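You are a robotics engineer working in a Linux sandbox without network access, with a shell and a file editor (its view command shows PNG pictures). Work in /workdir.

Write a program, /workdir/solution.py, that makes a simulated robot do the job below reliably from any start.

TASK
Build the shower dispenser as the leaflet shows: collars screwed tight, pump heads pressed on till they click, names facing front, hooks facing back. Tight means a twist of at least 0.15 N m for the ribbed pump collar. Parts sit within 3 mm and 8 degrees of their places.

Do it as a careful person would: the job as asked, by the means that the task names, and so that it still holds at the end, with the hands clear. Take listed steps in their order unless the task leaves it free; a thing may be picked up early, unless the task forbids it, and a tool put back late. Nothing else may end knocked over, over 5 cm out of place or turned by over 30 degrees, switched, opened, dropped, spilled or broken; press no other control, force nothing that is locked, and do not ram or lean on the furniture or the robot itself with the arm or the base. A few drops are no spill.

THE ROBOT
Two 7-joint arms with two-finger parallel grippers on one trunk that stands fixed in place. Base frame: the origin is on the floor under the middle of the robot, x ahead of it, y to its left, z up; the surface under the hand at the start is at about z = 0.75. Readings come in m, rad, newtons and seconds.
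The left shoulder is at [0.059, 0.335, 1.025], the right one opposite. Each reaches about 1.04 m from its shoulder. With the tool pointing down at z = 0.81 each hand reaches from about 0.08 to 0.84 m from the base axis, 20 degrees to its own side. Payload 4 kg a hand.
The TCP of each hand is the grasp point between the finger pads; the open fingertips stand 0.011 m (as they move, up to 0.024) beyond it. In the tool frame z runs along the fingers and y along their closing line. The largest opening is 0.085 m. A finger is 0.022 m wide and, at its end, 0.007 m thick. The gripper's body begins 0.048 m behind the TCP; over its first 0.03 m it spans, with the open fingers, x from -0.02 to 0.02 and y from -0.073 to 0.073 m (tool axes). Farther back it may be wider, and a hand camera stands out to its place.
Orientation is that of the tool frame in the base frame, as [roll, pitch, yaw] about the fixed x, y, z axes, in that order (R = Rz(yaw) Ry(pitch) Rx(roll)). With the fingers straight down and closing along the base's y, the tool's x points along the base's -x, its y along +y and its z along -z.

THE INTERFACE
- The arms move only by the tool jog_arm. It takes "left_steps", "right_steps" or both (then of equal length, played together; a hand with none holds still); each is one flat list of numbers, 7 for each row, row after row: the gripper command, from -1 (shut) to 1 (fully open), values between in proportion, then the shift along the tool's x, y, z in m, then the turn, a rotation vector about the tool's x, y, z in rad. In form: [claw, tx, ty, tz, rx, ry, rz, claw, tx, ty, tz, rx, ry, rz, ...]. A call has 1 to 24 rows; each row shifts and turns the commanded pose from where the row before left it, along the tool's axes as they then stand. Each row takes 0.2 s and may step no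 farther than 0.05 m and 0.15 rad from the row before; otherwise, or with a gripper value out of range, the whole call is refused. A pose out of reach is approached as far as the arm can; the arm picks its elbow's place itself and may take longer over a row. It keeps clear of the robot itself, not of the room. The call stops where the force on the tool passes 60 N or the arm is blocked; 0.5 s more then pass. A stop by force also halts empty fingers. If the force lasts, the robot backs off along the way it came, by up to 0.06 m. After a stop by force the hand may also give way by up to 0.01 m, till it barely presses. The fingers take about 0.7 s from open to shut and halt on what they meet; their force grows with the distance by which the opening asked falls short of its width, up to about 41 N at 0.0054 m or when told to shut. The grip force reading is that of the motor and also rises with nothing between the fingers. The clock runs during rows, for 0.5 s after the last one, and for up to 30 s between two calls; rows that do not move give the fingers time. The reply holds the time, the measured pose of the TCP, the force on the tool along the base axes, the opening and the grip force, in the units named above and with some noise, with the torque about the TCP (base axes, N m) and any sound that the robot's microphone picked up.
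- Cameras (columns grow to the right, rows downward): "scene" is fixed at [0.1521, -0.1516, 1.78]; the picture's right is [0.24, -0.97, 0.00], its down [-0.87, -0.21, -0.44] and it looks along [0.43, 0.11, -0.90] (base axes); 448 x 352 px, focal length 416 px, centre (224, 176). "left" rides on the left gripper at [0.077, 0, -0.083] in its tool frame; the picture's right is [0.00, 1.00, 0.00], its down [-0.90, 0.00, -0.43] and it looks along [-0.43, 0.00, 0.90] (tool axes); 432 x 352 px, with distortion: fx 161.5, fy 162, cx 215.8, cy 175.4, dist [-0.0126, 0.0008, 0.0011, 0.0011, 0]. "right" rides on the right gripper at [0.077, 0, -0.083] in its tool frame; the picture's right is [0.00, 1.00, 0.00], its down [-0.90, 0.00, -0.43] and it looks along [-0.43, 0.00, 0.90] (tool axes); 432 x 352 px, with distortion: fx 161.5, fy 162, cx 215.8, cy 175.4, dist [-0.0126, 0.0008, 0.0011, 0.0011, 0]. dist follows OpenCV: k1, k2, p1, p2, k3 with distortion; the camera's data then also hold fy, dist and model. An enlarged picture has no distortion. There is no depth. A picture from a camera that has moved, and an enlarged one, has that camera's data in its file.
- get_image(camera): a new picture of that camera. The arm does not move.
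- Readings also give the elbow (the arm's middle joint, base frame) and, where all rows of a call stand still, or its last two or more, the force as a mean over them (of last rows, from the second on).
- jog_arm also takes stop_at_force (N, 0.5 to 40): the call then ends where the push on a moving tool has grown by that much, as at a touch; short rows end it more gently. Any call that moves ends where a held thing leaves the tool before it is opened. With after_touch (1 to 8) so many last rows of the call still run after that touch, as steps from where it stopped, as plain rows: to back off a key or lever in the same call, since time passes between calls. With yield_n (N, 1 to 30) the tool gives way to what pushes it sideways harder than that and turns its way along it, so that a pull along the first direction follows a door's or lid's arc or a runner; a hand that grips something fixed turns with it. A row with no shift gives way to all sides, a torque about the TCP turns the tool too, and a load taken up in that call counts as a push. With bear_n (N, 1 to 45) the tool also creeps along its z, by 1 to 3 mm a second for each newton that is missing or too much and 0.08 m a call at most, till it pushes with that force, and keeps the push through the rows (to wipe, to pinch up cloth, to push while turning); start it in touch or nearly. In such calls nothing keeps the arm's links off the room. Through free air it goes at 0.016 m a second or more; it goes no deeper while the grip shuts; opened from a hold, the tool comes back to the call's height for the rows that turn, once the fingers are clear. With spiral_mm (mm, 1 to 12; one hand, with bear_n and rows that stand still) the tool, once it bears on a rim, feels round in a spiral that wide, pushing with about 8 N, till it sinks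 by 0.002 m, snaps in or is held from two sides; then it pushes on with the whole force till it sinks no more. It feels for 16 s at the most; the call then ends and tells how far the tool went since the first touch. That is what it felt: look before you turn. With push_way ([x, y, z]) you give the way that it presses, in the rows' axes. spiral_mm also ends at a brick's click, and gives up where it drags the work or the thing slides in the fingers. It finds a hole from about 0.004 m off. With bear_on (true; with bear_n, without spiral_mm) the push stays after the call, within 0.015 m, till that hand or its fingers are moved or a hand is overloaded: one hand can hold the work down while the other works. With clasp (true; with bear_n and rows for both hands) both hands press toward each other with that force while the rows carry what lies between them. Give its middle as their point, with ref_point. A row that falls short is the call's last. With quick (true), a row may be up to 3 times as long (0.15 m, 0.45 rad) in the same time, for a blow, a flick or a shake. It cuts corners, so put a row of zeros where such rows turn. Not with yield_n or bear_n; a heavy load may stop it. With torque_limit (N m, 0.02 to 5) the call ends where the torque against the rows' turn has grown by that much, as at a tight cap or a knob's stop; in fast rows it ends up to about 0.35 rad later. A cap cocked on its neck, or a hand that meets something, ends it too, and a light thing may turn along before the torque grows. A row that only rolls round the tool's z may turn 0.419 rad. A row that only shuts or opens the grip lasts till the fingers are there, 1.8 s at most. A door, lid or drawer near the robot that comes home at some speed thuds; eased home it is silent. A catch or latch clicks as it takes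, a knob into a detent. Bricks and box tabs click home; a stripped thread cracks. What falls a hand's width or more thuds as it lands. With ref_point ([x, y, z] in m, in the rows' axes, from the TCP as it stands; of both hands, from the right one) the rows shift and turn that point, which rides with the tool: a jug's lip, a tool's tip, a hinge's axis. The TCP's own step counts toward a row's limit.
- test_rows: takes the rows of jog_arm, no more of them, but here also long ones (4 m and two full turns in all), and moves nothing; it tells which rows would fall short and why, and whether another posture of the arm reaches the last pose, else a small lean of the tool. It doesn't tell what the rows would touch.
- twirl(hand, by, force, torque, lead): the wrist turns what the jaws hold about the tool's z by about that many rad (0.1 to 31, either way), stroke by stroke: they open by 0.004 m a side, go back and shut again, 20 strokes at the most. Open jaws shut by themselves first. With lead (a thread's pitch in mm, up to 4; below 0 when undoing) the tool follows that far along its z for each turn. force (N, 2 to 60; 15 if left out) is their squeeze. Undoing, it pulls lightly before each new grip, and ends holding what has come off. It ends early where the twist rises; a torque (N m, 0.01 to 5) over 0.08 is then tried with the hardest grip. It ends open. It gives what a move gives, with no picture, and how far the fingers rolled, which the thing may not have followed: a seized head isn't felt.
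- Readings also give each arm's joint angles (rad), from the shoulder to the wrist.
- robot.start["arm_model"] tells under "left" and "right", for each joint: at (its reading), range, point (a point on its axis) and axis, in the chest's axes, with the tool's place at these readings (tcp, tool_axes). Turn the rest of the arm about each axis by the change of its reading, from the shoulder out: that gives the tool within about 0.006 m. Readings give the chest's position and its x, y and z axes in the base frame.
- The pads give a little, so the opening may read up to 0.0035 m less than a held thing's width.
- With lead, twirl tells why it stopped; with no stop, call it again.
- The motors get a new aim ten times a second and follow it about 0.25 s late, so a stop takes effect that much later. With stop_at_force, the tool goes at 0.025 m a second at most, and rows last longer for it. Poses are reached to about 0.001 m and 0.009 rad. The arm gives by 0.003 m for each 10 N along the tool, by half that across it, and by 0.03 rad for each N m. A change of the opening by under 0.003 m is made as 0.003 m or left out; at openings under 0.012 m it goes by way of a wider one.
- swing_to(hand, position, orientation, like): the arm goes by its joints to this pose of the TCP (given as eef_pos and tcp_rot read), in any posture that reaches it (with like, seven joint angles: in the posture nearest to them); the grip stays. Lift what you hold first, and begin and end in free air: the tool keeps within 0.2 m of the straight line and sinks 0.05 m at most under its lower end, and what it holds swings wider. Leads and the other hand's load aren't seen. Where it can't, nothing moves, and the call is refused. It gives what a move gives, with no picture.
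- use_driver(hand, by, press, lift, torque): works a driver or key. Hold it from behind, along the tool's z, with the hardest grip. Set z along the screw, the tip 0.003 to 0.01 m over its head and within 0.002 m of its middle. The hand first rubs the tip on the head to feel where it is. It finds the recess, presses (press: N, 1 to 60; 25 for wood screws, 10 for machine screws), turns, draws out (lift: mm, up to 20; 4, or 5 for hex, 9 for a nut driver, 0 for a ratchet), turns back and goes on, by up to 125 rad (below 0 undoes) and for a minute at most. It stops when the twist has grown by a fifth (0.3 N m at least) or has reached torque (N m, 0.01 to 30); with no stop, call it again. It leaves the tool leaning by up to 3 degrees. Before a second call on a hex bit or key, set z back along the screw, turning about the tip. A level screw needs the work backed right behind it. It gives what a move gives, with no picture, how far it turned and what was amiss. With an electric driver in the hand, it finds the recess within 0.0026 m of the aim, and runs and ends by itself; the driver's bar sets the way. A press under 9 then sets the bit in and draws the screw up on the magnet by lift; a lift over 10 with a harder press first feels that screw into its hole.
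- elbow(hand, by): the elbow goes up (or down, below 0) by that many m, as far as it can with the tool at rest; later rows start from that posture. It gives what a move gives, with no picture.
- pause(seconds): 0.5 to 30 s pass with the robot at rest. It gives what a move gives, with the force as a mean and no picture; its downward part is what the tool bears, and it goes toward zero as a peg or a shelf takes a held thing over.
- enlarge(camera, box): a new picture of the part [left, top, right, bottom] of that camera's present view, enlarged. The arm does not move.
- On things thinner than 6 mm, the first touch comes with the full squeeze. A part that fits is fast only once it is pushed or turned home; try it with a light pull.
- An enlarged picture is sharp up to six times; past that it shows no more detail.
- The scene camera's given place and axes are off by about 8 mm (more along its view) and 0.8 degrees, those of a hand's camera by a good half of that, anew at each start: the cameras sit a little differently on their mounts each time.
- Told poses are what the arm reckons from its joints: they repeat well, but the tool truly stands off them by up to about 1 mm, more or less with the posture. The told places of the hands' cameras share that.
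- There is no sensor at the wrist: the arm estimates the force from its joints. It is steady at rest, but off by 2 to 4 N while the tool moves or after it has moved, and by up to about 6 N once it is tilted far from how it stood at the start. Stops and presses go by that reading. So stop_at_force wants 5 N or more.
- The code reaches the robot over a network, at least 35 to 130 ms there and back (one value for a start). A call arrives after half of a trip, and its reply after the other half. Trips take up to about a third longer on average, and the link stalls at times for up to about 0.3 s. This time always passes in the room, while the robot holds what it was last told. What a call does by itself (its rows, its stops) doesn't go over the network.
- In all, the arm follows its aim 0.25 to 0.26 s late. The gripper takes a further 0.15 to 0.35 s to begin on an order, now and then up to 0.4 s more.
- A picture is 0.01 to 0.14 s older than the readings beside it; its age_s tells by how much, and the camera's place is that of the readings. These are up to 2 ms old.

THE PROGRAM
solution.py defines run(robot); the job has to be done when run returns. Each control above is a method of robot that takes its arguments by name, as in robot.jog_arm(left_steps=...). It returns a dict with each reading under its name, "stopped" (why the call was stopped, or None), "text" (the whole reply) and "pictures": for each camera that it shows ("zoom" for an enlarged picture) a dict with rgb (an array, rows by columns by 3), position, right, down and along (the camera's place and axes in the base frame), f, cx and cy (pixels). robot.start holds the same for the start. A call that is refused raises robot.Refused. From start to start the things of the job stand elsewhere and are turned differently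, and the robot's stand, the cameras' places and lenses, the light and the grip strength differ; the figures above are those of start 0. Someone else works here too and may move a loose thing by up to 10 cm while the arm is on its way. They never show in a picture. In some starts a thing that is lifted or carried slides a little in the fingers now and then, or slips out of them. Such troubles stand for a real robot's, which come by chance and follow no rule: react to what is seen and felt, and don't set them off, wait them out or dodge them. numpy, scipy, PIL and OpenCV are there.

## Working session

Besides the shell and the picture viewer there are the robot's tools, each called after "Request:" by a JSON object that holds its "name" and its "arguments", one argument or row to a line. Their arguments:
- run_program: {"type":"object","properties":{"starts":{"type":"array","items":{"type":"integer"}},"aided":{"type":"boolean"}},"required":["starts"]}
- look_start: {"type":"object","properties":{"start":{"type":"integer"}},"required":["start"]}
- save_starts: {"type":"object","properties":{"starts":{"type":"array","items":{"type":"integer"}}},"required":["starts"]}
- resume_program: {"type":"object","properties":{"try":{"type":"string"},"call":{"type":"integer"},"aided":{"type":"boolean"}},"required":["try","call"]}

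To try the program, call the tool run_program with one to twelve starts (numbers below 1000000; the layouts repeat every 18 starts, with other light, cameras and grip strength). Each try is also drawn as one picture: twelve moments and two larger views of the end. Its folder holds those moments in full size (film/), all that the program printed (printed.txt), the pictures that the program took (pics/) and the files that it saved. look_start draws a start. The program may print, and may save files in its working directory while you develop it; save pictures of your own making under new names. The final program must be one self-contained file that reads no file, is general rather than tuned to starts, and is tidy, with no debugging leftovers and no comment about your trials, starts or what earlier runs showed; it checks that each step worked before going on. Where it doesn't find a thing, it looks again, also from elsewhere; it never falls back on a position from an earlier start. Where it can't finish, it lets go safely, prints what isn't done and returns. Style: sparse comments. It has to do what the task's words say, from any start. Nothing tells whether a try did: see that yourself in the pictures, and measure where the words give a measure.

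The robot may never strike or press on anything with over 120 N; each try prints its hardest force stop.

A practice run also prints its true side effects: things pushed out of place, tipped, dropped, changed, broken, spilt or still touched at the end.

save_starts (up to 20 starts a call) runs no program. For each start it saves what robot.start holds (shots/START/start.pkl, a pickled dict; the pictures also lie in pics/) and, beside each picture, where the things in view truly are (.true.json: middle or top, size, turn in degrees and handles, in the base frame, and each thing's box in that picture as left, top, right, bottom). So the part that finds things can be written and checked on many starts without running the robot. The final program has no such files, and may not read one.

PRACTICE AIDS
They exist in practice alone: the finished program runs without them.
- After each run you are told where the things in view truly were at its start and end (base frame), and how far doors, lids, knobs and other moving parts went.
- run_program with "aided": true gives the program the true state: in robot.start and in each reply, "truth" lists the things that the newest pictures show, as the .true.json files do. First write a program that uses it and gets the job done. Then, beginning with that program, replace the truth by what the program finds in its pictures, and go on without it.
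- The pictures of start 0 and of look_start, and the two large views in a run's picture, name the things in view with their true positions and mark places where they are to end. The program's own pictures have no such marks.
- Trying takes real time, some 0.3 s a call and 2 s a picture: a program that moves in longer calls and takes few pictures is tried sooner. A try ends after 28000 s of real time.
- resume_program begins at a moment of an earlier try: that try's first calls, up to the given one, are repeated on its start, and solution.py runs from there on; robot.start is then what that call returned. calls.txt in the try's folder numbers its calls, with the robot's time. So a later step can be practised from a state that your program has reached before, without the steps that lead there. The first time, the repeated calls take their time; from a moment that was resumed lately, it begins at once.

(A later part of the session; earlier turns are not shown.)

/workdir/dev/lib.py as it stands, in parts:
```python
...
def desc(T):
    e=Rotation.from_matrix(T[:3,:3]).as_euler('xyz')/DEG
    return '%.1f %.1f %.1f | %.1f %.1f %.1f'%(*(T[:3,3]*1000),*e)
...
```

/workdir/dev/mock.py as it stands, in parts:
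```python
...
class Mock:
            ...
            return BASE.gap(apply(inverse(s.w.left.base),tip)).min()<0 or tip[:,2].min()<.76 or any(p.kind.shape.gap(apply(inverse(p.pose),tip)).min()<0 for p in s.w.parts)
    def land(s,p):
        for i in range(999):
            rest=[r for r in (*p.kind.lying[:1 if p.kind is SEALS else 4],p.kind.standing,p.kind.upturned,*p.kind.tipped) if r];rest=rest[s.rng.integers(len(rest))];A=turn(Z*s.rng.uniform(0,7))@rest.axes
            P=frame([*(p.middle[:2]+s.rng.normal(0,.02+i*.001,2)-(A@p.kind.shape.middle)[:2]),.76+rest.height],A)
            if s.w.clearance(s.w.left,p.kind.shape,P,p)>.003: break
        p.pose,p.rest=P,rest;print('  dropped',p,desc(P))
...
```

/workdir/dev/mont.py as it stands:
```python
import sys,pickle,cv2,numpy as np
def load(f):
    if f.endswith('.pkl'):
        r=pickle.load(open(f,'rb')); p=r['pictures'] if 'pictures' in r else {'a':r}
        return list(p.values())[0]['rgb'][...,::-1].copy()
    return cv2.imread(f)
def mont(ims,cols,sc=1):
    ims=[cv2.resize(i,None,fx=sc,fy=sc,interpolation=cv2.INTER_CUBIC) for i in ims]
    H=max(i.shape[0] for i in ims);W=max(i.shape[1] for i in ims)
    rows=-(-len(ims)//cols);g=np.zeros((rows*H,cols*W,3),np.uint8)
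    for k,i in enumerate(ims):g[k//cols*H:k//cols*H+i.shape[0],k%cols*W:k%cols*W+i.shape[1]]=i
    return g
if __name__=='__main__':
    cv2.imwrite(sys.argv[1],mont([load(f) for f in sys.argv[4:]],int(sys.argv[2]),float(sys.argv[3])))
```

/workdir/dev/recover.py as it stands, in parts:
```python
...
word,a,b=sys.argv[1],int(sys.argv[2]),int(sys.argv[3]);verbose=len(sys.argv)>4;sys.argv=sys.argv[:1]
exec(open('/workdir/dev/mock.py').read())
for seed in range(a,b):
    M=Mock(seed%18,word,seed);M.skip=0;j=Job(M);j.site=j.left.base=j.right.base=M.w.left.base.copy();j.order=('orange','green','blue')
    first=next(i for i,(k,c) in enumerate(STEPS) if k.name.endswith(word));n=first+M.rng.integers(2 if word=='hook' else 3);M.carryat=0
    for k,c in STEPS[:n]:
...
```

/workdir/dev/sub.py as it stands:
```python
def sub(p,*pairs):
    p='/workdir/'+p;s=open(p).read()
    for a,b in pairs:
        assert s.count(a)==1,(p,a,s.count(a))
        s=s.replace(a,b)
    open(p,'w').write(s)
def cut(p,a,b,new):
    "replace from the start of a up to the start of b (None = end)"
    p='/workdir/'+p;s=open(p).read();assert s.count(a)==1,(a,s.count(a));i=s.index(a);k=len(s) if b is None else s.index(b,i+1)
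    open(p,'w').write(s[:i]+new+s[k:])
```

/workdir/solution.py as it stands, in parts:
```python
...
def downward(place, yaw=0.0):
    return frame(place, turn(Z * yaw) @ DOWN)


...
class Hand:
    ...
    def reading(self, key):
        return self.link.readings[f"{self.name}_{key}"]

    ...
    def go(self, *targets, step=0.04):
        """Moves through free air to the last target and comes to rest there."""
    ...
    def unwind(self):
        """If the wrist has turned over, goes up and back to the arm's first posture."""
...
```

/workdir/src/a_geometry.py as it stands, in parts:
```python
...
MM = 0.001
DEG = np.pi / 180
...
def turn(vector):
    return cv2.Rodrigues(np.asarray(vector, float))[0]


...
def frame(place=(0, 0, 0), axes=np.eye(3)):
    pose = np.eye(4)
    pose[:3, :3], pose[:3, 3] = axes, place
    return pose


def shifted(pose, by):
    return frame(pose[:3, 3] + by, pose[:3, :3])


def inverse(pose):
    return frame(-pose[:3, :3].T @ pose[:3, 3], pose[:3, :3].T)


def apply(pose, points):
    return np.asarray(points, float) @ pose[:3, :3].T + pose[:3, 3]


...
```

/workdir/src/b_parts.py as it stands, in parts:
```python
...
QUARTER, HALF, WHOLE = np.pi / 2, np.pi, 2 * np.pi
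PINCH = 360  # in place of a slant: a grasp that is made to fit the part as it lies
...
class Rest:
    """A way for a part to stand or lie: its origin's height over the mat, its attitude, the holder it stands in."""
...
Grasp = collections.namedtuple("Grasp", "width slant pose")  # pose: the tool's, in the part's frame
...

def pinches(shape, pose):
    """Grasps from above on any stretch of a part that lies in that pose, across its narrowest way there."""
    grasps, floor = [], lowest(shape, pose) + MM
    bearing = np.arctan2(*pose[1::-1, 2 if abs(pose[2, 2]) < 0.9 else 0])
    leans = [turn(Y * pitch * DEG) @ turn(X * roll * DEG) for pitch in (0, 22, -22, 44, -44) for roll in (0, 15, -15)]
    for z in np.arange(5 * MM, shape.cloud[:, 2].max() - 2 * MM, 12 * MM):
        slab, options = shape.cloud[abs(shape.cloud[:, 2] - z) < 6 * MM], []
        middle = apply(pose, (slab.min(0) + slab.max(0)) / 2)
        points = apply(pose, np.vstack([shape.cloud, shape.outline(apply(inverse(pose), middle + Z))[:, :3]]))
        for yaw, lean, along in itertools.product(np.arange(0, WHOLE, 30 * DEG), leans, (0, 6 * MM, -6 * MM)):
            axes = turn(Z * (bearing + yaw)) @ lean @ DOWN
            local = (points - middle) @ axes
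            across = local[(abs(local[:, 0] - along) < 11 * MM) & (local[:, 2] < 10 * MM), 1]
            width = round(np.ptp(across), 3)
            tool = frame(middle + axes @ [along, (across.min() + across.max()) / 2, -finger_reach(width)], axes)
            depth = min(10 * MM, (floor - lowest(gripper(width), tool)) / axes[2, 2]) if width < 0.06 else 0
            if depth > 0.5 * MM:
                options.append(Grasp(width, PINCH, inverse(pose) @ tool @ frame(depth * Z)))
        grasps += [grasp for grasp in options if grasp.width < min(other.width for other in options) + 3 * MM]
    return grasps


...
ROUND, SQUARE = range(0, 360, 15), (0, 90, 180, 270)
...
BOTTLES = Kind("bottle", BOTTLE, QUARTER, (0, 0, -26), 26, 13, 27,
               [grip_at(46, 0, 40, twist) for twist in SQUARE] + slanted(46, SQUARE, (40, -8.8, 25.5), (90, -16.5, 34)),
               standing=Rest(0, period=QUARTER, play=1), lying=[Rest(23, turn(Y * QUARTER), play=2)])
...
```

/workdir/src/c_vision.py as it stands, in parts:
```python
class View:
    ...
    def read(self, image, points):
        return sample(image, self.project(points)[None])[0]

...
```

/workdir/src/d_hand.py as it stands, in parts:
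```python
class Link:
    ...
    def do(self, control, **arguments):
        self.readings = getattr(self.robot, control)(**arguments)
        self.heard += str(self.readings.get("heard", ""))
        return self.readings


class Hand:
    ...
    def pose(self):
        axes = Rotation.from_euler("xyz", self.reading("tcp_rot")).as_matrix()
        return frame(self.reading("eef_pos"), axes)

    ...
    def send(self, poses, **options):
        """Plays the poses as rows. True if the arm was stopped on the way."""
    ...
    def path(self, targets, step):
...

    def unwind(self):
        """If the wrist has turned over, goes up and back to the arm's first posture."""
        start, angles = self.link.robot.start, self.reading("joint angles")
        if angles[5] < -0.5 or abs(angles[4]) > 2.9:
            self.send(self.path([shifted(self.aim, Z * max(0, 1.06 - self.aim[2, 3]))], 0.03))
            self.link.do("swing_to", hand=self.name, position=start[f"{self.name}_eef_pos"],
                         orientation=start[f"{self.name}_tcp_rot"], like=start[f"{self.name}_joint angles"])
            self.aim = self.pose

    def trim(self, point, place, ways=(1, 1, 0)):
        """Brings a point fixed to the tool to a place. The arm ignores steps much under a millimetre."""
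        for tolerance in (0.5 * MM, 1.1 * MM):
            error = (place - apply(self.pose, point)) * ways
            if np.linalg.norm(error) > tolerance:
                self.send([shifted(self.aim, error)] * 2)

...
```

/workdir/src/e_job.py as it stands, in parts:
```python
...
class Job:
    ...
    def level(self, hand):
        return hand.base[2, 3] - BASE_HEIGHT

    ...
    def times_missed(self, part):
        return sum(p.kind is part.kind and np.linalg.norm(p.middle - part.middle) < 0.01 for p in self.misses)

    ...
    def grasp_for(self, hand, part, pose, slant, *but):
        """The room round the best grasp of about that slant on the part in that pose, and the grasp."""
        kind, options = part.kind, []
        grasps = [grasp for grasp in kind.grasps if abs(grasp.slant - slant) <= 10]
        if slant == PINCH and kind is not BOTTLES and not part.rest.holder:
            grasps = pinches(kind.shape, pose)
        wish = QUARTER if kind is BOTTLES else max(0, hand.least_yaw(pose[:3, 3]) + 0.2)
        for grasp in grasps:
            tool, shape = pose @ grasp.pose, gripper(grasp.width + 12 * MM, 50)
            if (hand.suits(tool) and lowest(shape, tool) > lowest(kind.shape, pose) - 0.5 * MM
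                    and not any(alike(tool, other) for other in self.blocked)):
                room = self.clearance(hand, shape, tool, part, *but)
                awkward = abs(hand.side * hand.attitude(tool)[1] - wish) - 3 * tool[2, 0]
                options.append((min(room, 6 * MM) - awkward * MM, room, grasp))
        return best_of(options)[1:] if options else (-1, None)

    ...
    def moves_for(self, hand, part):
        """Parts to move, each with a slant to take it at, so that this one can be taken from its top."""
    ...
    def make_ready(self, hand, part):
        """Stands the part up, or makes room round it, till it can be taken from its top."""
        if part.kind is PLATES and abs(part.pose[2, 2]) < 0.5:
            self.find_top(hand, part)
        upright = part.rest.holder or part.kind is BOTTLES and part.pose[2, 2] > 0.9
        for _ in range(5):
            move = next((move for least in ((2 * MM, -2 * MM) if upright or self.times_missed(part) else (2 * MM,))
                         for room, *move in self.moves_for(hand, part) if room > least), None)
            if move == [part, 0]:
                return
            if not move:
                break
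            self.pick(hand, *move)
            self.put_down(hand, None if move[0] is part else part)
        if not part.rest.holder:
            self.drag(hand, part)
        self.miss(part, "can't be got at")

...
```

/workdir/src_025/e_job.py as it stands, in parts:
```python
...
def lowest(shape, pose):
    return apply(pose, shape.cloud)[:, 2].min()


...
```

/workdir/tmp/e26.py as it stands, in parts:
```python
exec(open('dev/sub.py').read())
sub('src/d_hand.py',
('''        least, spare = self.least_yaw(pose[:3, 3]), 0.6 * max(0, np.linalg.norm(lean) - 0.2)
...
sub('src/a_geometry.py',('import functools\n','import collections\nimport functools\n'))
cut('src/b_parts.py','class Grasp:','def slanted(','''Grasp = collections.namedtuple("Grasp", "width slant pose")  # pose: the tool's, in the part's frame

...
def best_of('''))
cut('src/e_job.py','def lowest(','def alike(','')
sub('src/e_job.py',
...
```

View /workdir/tmp/a.png

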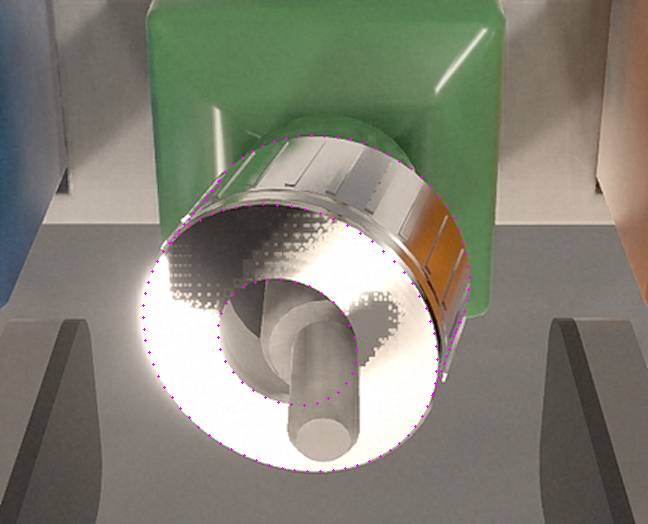

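```bash
cd /workdir && python3 - <<'E'
exec(open('dev/sub.py').read())
sub('src/b_parts.py',
('for yaw, lean, along in itertools.product(np.arange(0, WHOLE, 30 * DEG), leans, (0, 6 * MM, -6 * MM)):','for yaw, lean, along in itertools.product(range(0, 360, 30), leans, (0, 6 * MM, -6 * MM)):'),
('turn(Z * (bearing + yaw)) @ lean','turn(Z * (bearing + yaw * DEG)) @ lean'),
('''                options.append(Grasp(width, PINCH, inverse(pose) @ tool @ frame(depth * Z)))
        grasps += [grasp for grasp in options if grasp.width < min(other.width for other in options) + 3 * MM]
''','''                options.append((yaw, Grasp(width, PINCH, inverse(pose) @ tool @ frame(depth * Z))))
        narrowest = min((grasp.width for _, grasp in options), default=0)
        grasps += [grasp for yaw, grasp in options if yaw in SQUARE or grasp.width < narrowest + 3 * MM]
'''),
('''across its narrowest way there."""''','''square to it or where it is narrowest."""'''))
sub('dev/mock.py',
("    def land(s,p):\n","""    def land(s,p):
        if getattr(s,'forced',None):
            P=s.forced;p.pose=frame(np.array(P[:3])*MM,Rotation.from_euler('xyz',P[3:],degrees=True).as_matrix());p.rest=Rest(P[2]-760,p.pose[:3,:3]);print('  dropped',p,desc(p.pose));return
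"""))
s=open('dev/recover.py').read()
s=s.replace("for seed in range(a,b):\n    M=Mock(seed%18,word,seed);","""CASES={'pump':[(127,1,[464.8,-296.9,762.5,0,82.6,87.1]),(128,2,[443.3,-278.7,762.3,0,82.4,31.8]),(142,0,[450.2,-253.8,762,-.6,77.2,54.5]),(142,1,[446,-248.7,776.9,-179.6,78.1,7.7]),(142,2,[416.2,-190.9,762.3,0,82.6,-9.7]),(142,1,[495.1,-254.5,762.8,0,82.5,122.2])],
'hook':[(130,1,[596.3,-86.8,762.2,0,74,-4.9]),(131,0,[589.2,141.7,766.8,90,0,68.1]),(133,0,[612.7,-256.3,791.3,-175.5,87.4,-174.4]),(137,1,[635.7,-259.2,763,165.4,-89.8,79.9]),(135,1,[669.1,-59.6,767.9,-90.1,.1,-179.8])],
'seal':[(131,2,[588.3,66.9,766.2,2.3,61,-153.1])],'head':[(127,0,[566.6,92.2,760.1,-78.2,-10.9,-4.7])]}
for seed in range(a,b):
    case=CASES[word][-seed-1] if seed<0 else None
    M=Mock(case[0]%18 if case else seed%18,word,abs(seed));M.forced=case and case[2];""").replace("n=first+M.rng.integers(2 if word=='hook' else 3)","n=first+(case[1] if case else M.rng.integers(2 if word=='hook' else 3))")
open('dev/recover.py','w').write(s)
E
export OMP_NUM_THREADS=1; (timeout 550 python3 dev/recover.py pump -6 0 > tmp/r1.txt 2>&1 &  (timeout 550 python3 dev/recover.py hook -5 0;python3 dev/recover.py seal -1 0;python3 dev/recover.py head -1 0) > tmp/r2.txt 2>&1; wait); cat tmp/r1.txt tmp/r2.txt | cut -c1-250
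```

```text
pump -6 ok downs 1 drags 0 looks 1 3s  
pump -5 ok downs 2 drags 0 looks 1 10s  
pump -4 ok downs 2 drags 0 looks 1 9s {'pick pump / FLOOR': -9}  pump 446.0 -248.7 776.9 | -179.6 78.1 7.7
pump -3 ok downs 2 drags 0 looks 1 10s  
pump -2 ok downs 2 drags 1 looks 2 12s  
pump -1 ok downs 2 drags 0 looks 1 10s  
hook -5 ok downs 1 drags 0 looks 1 2s  
hook -4 ok downs 2 drags 0 looks 1 4s  
hook -3 ok downs 2 drags 0 looks 1 10s  
hook -2 ok downs 2 drags 0 looks 1 9s  
hook -1 ok downs 2 drags 0 looks 1 4s  
seal -1 ok downs 2 drags 1 looks 2 5s  
head -1 FAIL a pump head can't be fitted downs 0 drags 0 looks 17 21s   pump head 566.6 92.2 760.1 | -78.2 -10.9 -4.7
```

```bash
cd /workdir && python3 - <<'E'
exec(open('dev/sub.py').read())
sub('src/b_parts.py',
('def pinches(shape, pose):','def pinches(shape, pose, level):'),
('    grasps, floor = [], lowest(shape, pose) + MM\n    bearing = np','    grasps, bearing = [], np'),
('''        middle = apply(pose, (slab.min(0) + slab.max(0)) / 2)
''','''        middle = apply(pose, (slab.min(0) + slab.max(0)) / 2)
        floor = np.clip(level, lowest(shape, pose), apply(pose, slab)[:, 2].min()) + MM
'''))
sub('src/e_job.py',('pinches(kind.shape, pose)','pinches(kind.shape, pose, self.level(hand))'))
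s=open('dev/recover.py').read()
s=s.replace("for seed in range(a,b):","""if verbose:
    _g=Job.grasp_for
    def gf(s,h,p,pose,slant,*but):
        r=_g(s,h,p,pose,slant,*but)
        if sys._getframe(1).f_code.co_name=='moves_for': print('   grasp',p,slant,'room %.1f'%(r[0]*1000),r[1] and ('w%.0f '%(r[1].width*1000)+desc(pose@r[1].pose)))
        return r
    Job.grasp_for=gf
for seed in range(a,b):""")
open('dev/recover.py','w').write(s)
E
export OMP_NUM_THREADS=1; python3 dev/recover.py pump -2 -1 v | cut -c1-200; python3 dev/recover.py seal -1 0 v | cut -c1-200;  python3 dev/recover.py pump -4 -3 | cut -c1-200
```

```text
   grasp pump 0 room 30.0 w14 440.0 -425.0 861.4 | 180.0 0.0 165.0
  dropped pump 443.3 -278.7 762.3 | 0.0 82.4 31.8
Looking again, as the pump has slipped out.
   grasp pump 0 room -1000.0 None
   grasp pump 40 room -1000.0 None
   grasp pump 90 room -3.2 w14 514.6 -234.5 791.1 | 180.0 -7.6 31.8
   grasp pump 140 room -1000.0 None
   grasp pump 180 room -1000.0 None
   grasp pump 360 room 1.6 w53 519.7 -246.8 790.5 | -165.0 -22.0 121.8
  drag pump 503.5 -241.4 807.4 | 180.0 0.0 60.0
Looking again, as the pump can't be got at.
   grasp pump 0 room -1000.0 None
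   grasp pump 40 room -1000.0 None
   grasp pump 90 room -10.2 w14 552.2 -220.8 791.1 | 180.0 -7.6 31.8
   grasp pump 140 room -1000.0 None
   grasp pump 180 room -1000.0 None
   grasp pump 360 room 3.8 w25 532.0 -233.3 790.3 | 165.0 -22.0 61.8
  put down pump 456.8 -209.8 763.1 | 0.0 82.7 120.0 tool 426.7 -157.5 790.7 | 165.2 -21.7 149.9
   grasp pump 0 room -1000.0 None
   grasp pump 40 room 30.0 w14 406.7 -123.0 788.8 | 180.0 42.7 120.0
  put down pump 439.6 -264.8 761.8 | -0.0 0.0 -30.0 tool 428.5 -258.4 864.5 | 180.0 -40.0 -30.0
   grasp pump 0 room 30.0 w14 440.0 -265.0 861.4 | -180.0 0.0 180.0
pump -2 ok downs 0 drags 0 looks 0 12s  
   grasp neck seal 0 room 30.0 w24 535.0 365.0 797.3 | 180.0 0.0 180.0
  dropped neck seal 588.3 66.9 766.2 | 2.3 61.0 -153.1
Looking again, as the neck seal has slipped out.
   grasp neck seal 0 room -1000.0 None
   grasp neck seal 40 room -20.9 w24 571.8 59.7 789.2 | -178.8 21.0 -154.7
   grasp neck seal 90 room -12.3 w24 584.0 65.3 787.2 | -178.8 -19.0 -155.5
   grasp neck seal 140 room -1000.0 None
   grasp neck seal 180 room -1000.0 None
   grasp neck seal 360 room -0.1 w24 596.9 70.8 786.7 | -180.0 -22.0 -155.7
  drag neck seal 586.0 66.1 804.5 | -180.0 0.0 -180.0
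Looking again, as the neck seal can't be got at.
   grasp neck seal 0 room -1000.0 None
   grasp neck seal 40 room -8.1 w24 611.8 59.7 789.2 | 178.8 -21.0 25.3
   grasp neck seal 90 room 18.2 w24 624.0 65.3 787.2 | -178.8 -19.0 -155.5
  put down neck seal 607.0 202.7 768.5 | 0.0 68.0 30.0 tool 613.1 206.2 788.7 | -180.0 -12.0 30.0
   grasp neck seal 0 room -1000.0 None
   grasp neck seal 40 room 30.0 w24 624.9 213.0 788.0 | -180.0 -28.0 -150.0
  put down neck seal 429.9 115.0 760.2 | 0.0 0.0 0.0 tool 419.6 115.0 786.6 | 180.0 40.0 180.0
   grasp neck seal 0 room 23.4 w24 431.0 115.0 787.3 | 180.0 0.0 180.0
seal -1 ok downs 0 drags 0 looks 0 5s  
pump -4 ok downs 2 drags 0 looks 1 9s {'pick pump / FLOOR': -9}  pump 446.0 -248.7 776.9 | -179.6 78.1 7.7
```

```bash
cd /workdir && python3 - <<'E'
exec(open('dev/sub.py').read())
sub('src/b_parts.py',
('across = local[(abs(local[:, 0] - along) < 11 * MM) & (local[:, 2] < 10 * MM), 1]','across = local[abs(local[:, 0] - along) < 11 * MM, 1]'))
sub('src/e_job.py',
('''        upright = part.rest.holder or part.kind is BOTTLES and part.pose[2, 2] > 0.9
        for _ in range(5):
            move = next((move for least in ((2 * MM, -2 * MM) if upright or self.times_missed(part) else (2 * MM,))
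                         for room, *move in self.moves_for(hand, part) if room > least), None)
''','''        for _ in range(5):
            passes = zip((2 * MM, -2 * MM), itertools.tee(self.moves_for(hand, part)))
            move = next((move for least, moves in passes for room, *move in moves if room > least), None)
'''))
E
cat > tmp/swing.py <<'E'

def run(robot):
    job=Job(robot);h=job.right;np.set_printoptions(precision=3,suppress=True)
    def E(p,e): return frame(p,Rotation.from_euler('xyz',e).as_matrix())
    def say(t): print(t,h.pose[:3,3],h.reading('tcp_rot'),h.reading('joint angles'),job.link.readings['text'][:150].replace('\n','|'))
    job.left.go(downward([.48,.25,1.05]))
    for stuck in (0,1):
        h.go(E([.659,-.198,.90],[-3.142,.693,1.576]));say('a')
        h.go(E([.6125,-.0761,.95],[3.138,-.881,.01]));say('b')
        h.go(E([.4158,-.0765,.92],[3.138,-.881,.01]));say('c')
        if stuck:
            try: h.go(downward([.42,-.075,.93],-.3))
            except Lost as e: print(e)
            say('stuck?')
        h.unwind();say('unwound')
        h.go(downward([.45,-.2,.95]));say('d')
E
python3 dev/build.py tmp/swing.py; tail -5 solution.py; cat dev/build.py
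```

```text
            try: h.go(downward([.42,-.075,.93],-.3))
            except Lost as e: print(e)
            say('stuck?')
        h.unwind();say('unwound')
        h.go(downward([.45,-.2,.95]));say('d')
import glob,sys
s=''.join(open(f).read() for f in sorted(glob.glob('/workdir/src/*.py')))
if 'final' not in sys.argv: s+=open('/workdir/dev/tail.py').read()
for f in sys.argv[1:]:
    if f!='final': s+=open(f).read()
compile(s,'s','exec');open('/workdir/solution.py','w').write(s)
```

Request:
{"name": "run_program", "arguments": {
  "starts": [142],
  "aided": true
}}

```text
start 142: the program ran to its end; ended at 63 s after 21 calls; force stops 0; side effects: none; picture: runs/026_start142/film.png
truly, at the start (base frame, m): orange dispenser bottle middle [0.598, 0.286, 0.803], turned -33.0 degrees; neck seal middle [0.535, 0.265, 0.775], turned -90.0 degrees; dispenser pump middle [0.44, -0.265, 0.814], turned -90.0 degrees; orange name plate middle [0.455, 0.105, 0.78], turned -90.0 degrees; green dispenser bottle middle [0.605, 0.115, 0.803], turned 66.0 degrees; neck seal middle [0.535, 0.185, 0.775], turned -90.0 degrees; dispenser pump middle [0.44, -0.345, 0.814], turned -90.0 degrees; green name plate middle [0.455, 0.265, 0.78], turned -90.0 degrees; blue dispenser bottle middle [0.51, 0.332, 0.803], turned -7.0 degrees; neck seal middle [0.535, 0.105, 0.775], turned -90.0 degrees; dispenser pump middle [0.44, -0.425, 0.814], turned -90.0 degrees; blue name plate middle [0.455, 0.185, 0.78], turned -90.0 degrees; hanging hook middle [0.679, -0.305, 0.814], turned -90.0 degrees; hanging hook middle [0.679, -0.385, 0.814], turned -90.0 degrees; ribbed pump collar middle [0.59, -0.265, 0.769], turned -90.0 degrees; pump head middle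 [0.507, -0.265, 0.77], turned -90.0 degrees
truly, at the end (base frame, m): orange dispenser bottle middle [0.598, 0.286, 0.803], turned -33.0 degrees; neck seal middle [0.535, 0.265, 0.775], turned -90.0 degrees; dispenser pump middle [0.44, -0.265, 0.814], turned -90.0 degrees; orange name plate middle [0.455, 0.105, 0.78], turned -90.0 degrees; green dispenser bottle middle [0.605, 0.115, 0.803], turned 66.0 degrees; neck seal middle [0.535, 0.185, 0.775], turned -90.0 degrees; dispenser pump middle [0.44, -0.345, 0.814], turned -90.0 degrees; green name plate middle [0.455, 0.265, 0.78], turned -90.0 degrees; blue dispenser bottle middle [0.51, 0.332, 0.803], turned -7.0 degrees; neck seal middle [0.535, 0.105, 0.775], turned -90.0 degrees; dispenser pump middle [0.44, -0.425, 0.814], turned -90.0 degrees; blue name plate middle [0.455, 0.185, 0.78], turned -90.0 degrees; hanging hook middle [0.679, -0.305, 0.814], turned -90.0 degrees; hanging hook middle [0.679, -0.385, 0.814], turned -90.0 degrees; ribbed pump collar middle [0.59, -0.265, 0.769], turned -90.0 degrees; pump head middle [0.507, -0.265, 0.77], turned -90.0 degrees
04] [1.312, 0.67, 0.951, 1.976, 0.756, -0.031, -1.452] clock: 10.6|left_eef_pos: [0.4796, 0.2502, 1.0507]|left_tcp_rot: [-3.141, 0.003, -3.142]|left_contact_force: [-0.5, -0.2, 0.6]|left_mean force: [-0.4,
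c [ 0.416 -0.077  0.919] [-3.14, -0.881, 0.005] [1.936, 0.641, 1.141, 2.403, -1.061, -0.175, 0.058] clock: 16.4|left_eef_pos: [0.4797, 0.2502, 1.0507]|left_tcp_rot: [-3.141, 0.003, -3.142]|left_contact_force: [0.1, 0.2, 1.2]|left_mean force: [0.14, 0
unwound [ 0.416 -0.077  0.919] [-3.14, -0.881, 0.005] [1.936, 0.641, 1.141, 2.403, -1.061, -0.175, 0.058] clock: 16.4|left_eef_pos: [0.4797, 0.2502, 1.0507]|left_tcp_rot: [-3.141, 0.003, -3.142]|left_contact_force: [0.1, 0.2, 1.2]|left_mean force: [0.14, 0
d [ 0.45  -0.201  0.949] [3.137, 0.0, 3.138] [0.705, 0.363, 0.527, 1.787, -0.213, 1.047, 3.04] clock: 23.9|left_eef_pos: [0.4797, 0.2501, 1.0507]|left_tcp_rot: [-3.141, 0.003, -3.142]|left_contact_force: [0.2, -0.4, 1.1]|left_mean force: [0.2, -
a [ 0.659 -0.199  0.899] [-3.14, 0.693, 1.576] [0.754, 1.201, 0.93, 0.721, -0.171, 1.618, 1.365] clock: 28.2|left_eef_pos: [0.4797, 0.2501, 1.0507]|left_tcp_rot: [-3.141, 0.003, -3.142]|left_contact_force: [0.0, -0.6, 0.8]|left_mean force: [-0.11,
b [ 0.613 -0.077  0.95 ] [3.136, -0.882, 0.009] [1.272, 0.642, 0.878, 1.976, -1.019, -0.044, 0.344] clock: 33.2|left_eef_pos: [0.4796, 0.2501, 1.0508]|left_tcp_rot: [-3.141, 0.003, -3.142]|left_contact_force: [1.2, 0.0, 1.7]|left_mean force: [1.06, -
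c [ 0.417 -0.077  0.919] [3.136, -0.882, 0.009] [1.789, 0.527, 0.888, 2.396, -1.332, -0.356, 0.335] clock: 35.2|left_eef_pos: [0.4796, 0.2501, 1.0507]|left_tcp_rot: [-3.141, 0.003, -3.142]|left_contact_force: [0.4, 0.0, 1.0]|left_mean force: [0.55, 0
the right arm can't reach its place
stuck? [ 0.414 -0.076  0.926] [2.859, 0.087, 1.878] [0.031, 1.379, -2.033, 1.95, -1.649, -2.042, 3.058] clock: 50.0|left_eef_pos: [0.4796, 0.2501, 1.0507]|left_tcp_rot: [-3.141, 0.003, -3.142]|left_contact_force: [0.1, 0.0, 0.9]|left_mean force: [0.08, 0
unwound [ 0.517 -0.167  1.009] [-3.14, 0.0, -3.138] [-0.075, 0.543, -0.7, 1.379, 0.351, 1.344, 2.513] clock: 61.2|left_eef_pos: [0.4796, 0.2501, 1.0507]|left_tcp_rot: [-3.141, 0.003, -3.142]|left_contact_force: [0.1, 0.3, 1.5]|left_ft_torque: [-0.31, 0
d [ 0.45 -0.2   0.95] [3.138, 0.002, 3.137] [-0.199, 0.438, -0.724, 1.752, 0.323, 1.07, 2.503] clock: 62.8|left_eef_pos: [0.4796, 0.2502, 1.0507]|left_tcp_rot: [-3.141, 0.003, -3.142]|left_contact_force: [0.0, 0.2, 1.1]|left_mean force: [0.09, 0
```

```bash
cd /workdir && python3 - <<'E'
exec(open('dev/sub.py').read())
cut('src/d_hand.py','    def unwind(self):','    def trim(','''    def unwind(self):
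        """If the wrist has turned over, goes up and back to the posture that the arm began in."""
        angles = self.reading("joint angles")
        if angles[5] < -0.5 or abs(angles[4]) > 2.9:
            self.send(self.path([shifted(self.aim, Z * max(0, 1.08 - self.aim[2, 3]))], 0.03))
            self.link.do("swing_to", hand=self.name, position=[0.46, 0.25 * self.side, 1.1], orientation=[HALF, 0, HALF],
                         like=self.link.robot.start[f"{self.name}_joint angles"])
            self.aim = self.pose

''')
E
export OMP_NUM_THREADS=1; (timeout 560 python3 dev/mock.py 0 1 2 3 4 5 6 7 8 > tmp/r1.txt 2>&1 &  timeout 560 python3 dev/mock.py 9 10 11 12 13 14 15 16 17 > tmp/r2.txt 2>&1; wait); cat tmp/r1.txt tmp/r2.txt | grep -v heights| cut -c1-330
```

```text
['0'] calls 395 rows 2993 pics 128 14s {'travel seal / bottle': 11, 'travel seal / base': 11, 'lower_in seal / bottle': 0, 'pick pump / pump': 2, 'put pump / pump': 1}
['1'] calls 394 rows 2994 pics 128 14s {'lower_in seal / bottle': 0, 'pick pump / pump': 2, 'put pump / pump': 1}
['2'] calls 394 rows 2983 pics 128 14s {'lower_in seal / bottle': 0, 'pick pump / pump': 2, 'put pump / pump': 1}
['3'] calls 394 rows 2989 pics 128 14s {'lower_in seal / bottle': 0, 'pick pump / pump': 2, 'put pump / pump': 1}
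['4'] calls 393 rows 2992 pics 128 14s {'lower_in seal / bottle': 0, 'pick pump / pump': 2, 'put pump / pump': 1}
['5'] calls 393 rows 2987 pics 128 14s {'lower_in seal / bottle': 0, 'pick pump / pump': 2, 'put pump / pump': 1}
  put down orange bottle 611.0 235.0 758.7 | -0.0 0.0 0.0 tool 606.0 235.0 800.7 | -180.0 40.0 -180.0
['6'] calls 410 rows 3109 pics 132 14s {'pick bottle / FLOOR': -4, 'travel seal / bottle': 11, 'travel seal / base': 11, 'lower_in seal / bottle': 0, 'pick pump / pump': 2, 'put pump / pump': 1}
['7'] calls 394 rows 2986 pics 128 13s {'lower_in seal / bottle': 0, 'pick pump / pump': 2, 'put pump / pump': 1}
  put down blue bottle 431.0 -80.0 758.7 | -0.0 0.0 -0.0 tool 426.0 -80.0 800.7 | 180.0 40.0 180.0
['8'] calls 409 rows 3110 pics 132 14s {'pick bottle / FLOOR': -4, 'travel seal / bottle': 11, 'travel seal / base': 11, 'lower_in seal / bottle': 0, 'pick pump / pump': 2, 'put pump / pump': 1}
['9'] calls 395 rows 3003 pics 128 14s {'lower_in seal / bottle': 0, 'pick pump / pump': 2, 'put pump / pump': 1}
  put down blue bottle 611.0 290.0 758.7 | 0.0 0.0 60.0 tool 611.0 290.0 820.2 | -180.0 0.0 -120.0
['10'] calls 407 rows 3063 pics 131 15s {'lower_in seal / bottle': 0, 'pick pump / pump': 2, 'put pump / pump': 1}
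  put down green bottle 656.0 105.0 758.7 | -0.0 -0.0 180.0 tool 651.0 105.0 800.7 | 180.0 -40.0 0.0
['11'] calls 410 rows 3124 pics 132 15s {'travel  / bottle': 11, 'travel bottle / sheet': 8, 'lower_in seal / bottle': 0, 'pick pump / pump': 2, 'put pump / pump': 1}
['12'] calls 401 rows 3127 pics 128 15s {'lower_in seal / bottle': 0, 'pick pump / pump': 2, 'put pump / pump': 1, 'travel hook / head': 6, 'travel hook / collar': 10}
['13'] calls 400 rows 3134 pics 128 14s {'lower_in seal / bottle': 0, 'pick pump / pump': 2, 'put pump / pump': 1}
['14'] calls 395 rows 2996 pics 128 14s {'travel  / bottle': 10, 'lower_in seal / bottle': 0, 'pick pump / pump': 2, 'put pump / pump': 1}
['15'] calls 394 rows 2989 pics 128 13s {'lower_in seal / bottle': 0, 'pick pump / pump': 2, 'put pump / pump': 1}
['16'] calls 394 rows 2984 pics 128 13s {'lower_in seal / bottle': 0, 'pick pump / pump': 2, 'put pump / pump': 1}
['17'] calls 392 rows 2983 pics 128 13s {'lower_in seal / bottle': 0, 'pick pump / pump': 2, 'put pump / pump': 1}
```

```bash
cd /workdir && sed -i "s#glob.glob('/workdir/src/\*.py')#glob.glob('/workdir/'+__import__('os').environ.get('SRC','src')+'/*.py')#" dev/lib.py && cat > tmp/grasps.py <<'E'
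import sys
A=sys.argv[1:];sys.argv=sys.argv[:1]
exec(open('/workdir/dev/mock.py').read())
_t=Hand.take
def tk(s,*a,**k):
    if M.where.startswith('pick'): print(n,M.where,desc(s.pose).replace('-180','180').replace('-0.0','0.0'))
    return _t(s,*a,**k)
Hand.take=tk
for n in A:
    M=Mock(int(n));run(M);print(n,'rows',M.rows,{k:round(v*1000) for k,v in M.worst.items() if k[0].startswith('trav') and v<.012})
E
export OMP_NUM_THREADS=1; (SRC=src_025 python3 tmp/grasps.py $(seq 0 17) > tmp/r1.txt 2>&1 & python3 tmp/grasps.py $(seq 0 17) > tmp/r2.txt 2>&1; wait); diff tmp/r1.txt tmp/r2.txt | cut -c1-200
```

```text
21c21
< 0 rows 2979 {('travel seal', 'bottle'): 11, ('travel seal', 'base'): 11}
---
> 0 rows 2993 {('travel seal', 'bottle'): 11, ('travel seal', 'base'): 11}
42c42
< 1 rows 2980 {}
---
> 1 rows 2994 {}
63c63
< 2 rows 2969 {}
---
> 2 rows 2983 {}
84c84
< 3 rows 2975 {}
---
> 3 rows 2989 {}
105c105
< 4 rows 2978 {}
---
> 4 rows 2992 {}
126c126
< 5 rows 2973 {}
---
> 5 rows 2987 {}
133c133
<   put down orange bottle 611.0 235.0 758.9 | -0.0 0.0 0.0 tool 606.0 235.0 800.8 | -180.0 40.0 -180.0
---
>   put down orange bottle 611.0 235.0 758.7 | -0.0 0.0 0.0 tool 606.0 235.0 800.7 | -180.0 40.0 -180.0
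149c149
< 6 rows 3095 {('travel seal', 'bottle'): 11, ('travel seal', 'base'): 11}
---
> 6 rows 3109 {('travel seal', 'bottle'): 11, ('travel seal', 'base'): 11}
170c170
< 7 rows 2972 {}
---
> 7 rows 2986 {}
175c175
<   put down blue bottle 431.0 -80.0 758.9 | -0.0 0.0 -0.0 tool 426.0 -80.0 800.8 | 180.0 40.0 180.0
---
>   put down blue bottle 431.0 -80.0 758.7 | -0.0 0.0 -0.0 tool 426.0 -80.0 800.7 | 180.0 40.0 180.0
193c193
< 8 rows 3095 {('travel seal', 'bottle'): 11, ('travel seal', 'base'): 11}
---
> 8 rows 3110 {('travel seal', 'bottle'): 11, ('travel seal', 'base'): 11}
214c214
< 9 rows 2989 {}
---
> 9 rows 3003 {}
217c217
<   put down blue bottle 611.0 290.0 758.9 | 0.0 0.0 60.0 tool 611.0 290.0 820.4 | -180.0 0.0 -120.0
---
>   put down blue bottle 611.0 290.0 758.7 | 0.0 0.0 60.0 tool 611.0 290.0 820.2 | -180.0 0.0 -120.0
237c237
< 10 rows 3048 {}
---
> 10 rows 3063 {}
243c243
<   put down green bottle 656.0 105.0 758.9 | -0.0 -0.0 180.0 tool 651.0 105.0 800.8 | 180.0 -40.0 0.0
---
>   put down green bottle 656.0 105.0 758.7 | -0.0 -0.0 180.0 tool 651.0 105.0 800.7 | 180.0 -40.0 0.0
260c260
< 11 rows 3109 {('travel ', 'bottle'): 11, ('travel bottle', 'sheet'): 8}
---
> 11 rows 3124 {('travel ', 'bottle'): 11, ('travel bottle', 'sheet'): 8}
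281c281
< 12 rows 3113 {('travel hook', 'head'): 6, ('travel hook', 'collar'): 10}
---
> 12 rows 3127 {('travel hook', 'head'): 6, ('travel hook', 'collar'): 10}
302c302
< 13 rows 3120 {}
---
> 13 rows 3134 {}
323c323
< 14 rows 2982 {('travel ', 'bottle'): 10}
---
> 14 rows 2996 {('travel ', 'bottle'): 10}
344c344
< 15 rows 2975 {}
---
> 15 rows 2989 {}
365c365
< 16 rows 2970 {}
---
> 16 rows 2984 {}
386c386
< 17 rows 2969 {}
---
> 17 rows 2983 {}
```

```bash
cd /workdir && ls && cp -r src src_026 && wc -l src/*.py && awk 'length>120{print FILENAME": "FNR": "length}' src/*.py
```

```text
__pycache__
dev
log.txt
pics
runs
shots
solution.py
src
src_016
src_017
src_019
src_020
src_022
src_024
src_025
start0
tmp
  185 src/a_geometry.py
  185 src/b_parts.py
  391 src/c_vision.py
  214 src/d_hand.py
  768 src/e_job.py
 1743 total
src/b_parts.py: 38: 121
src/d_hand.py: 132: 121
src/e_job.py: 371: 121
src/e_job.py: 405: 125
src/e_job.py: 569: 121
```

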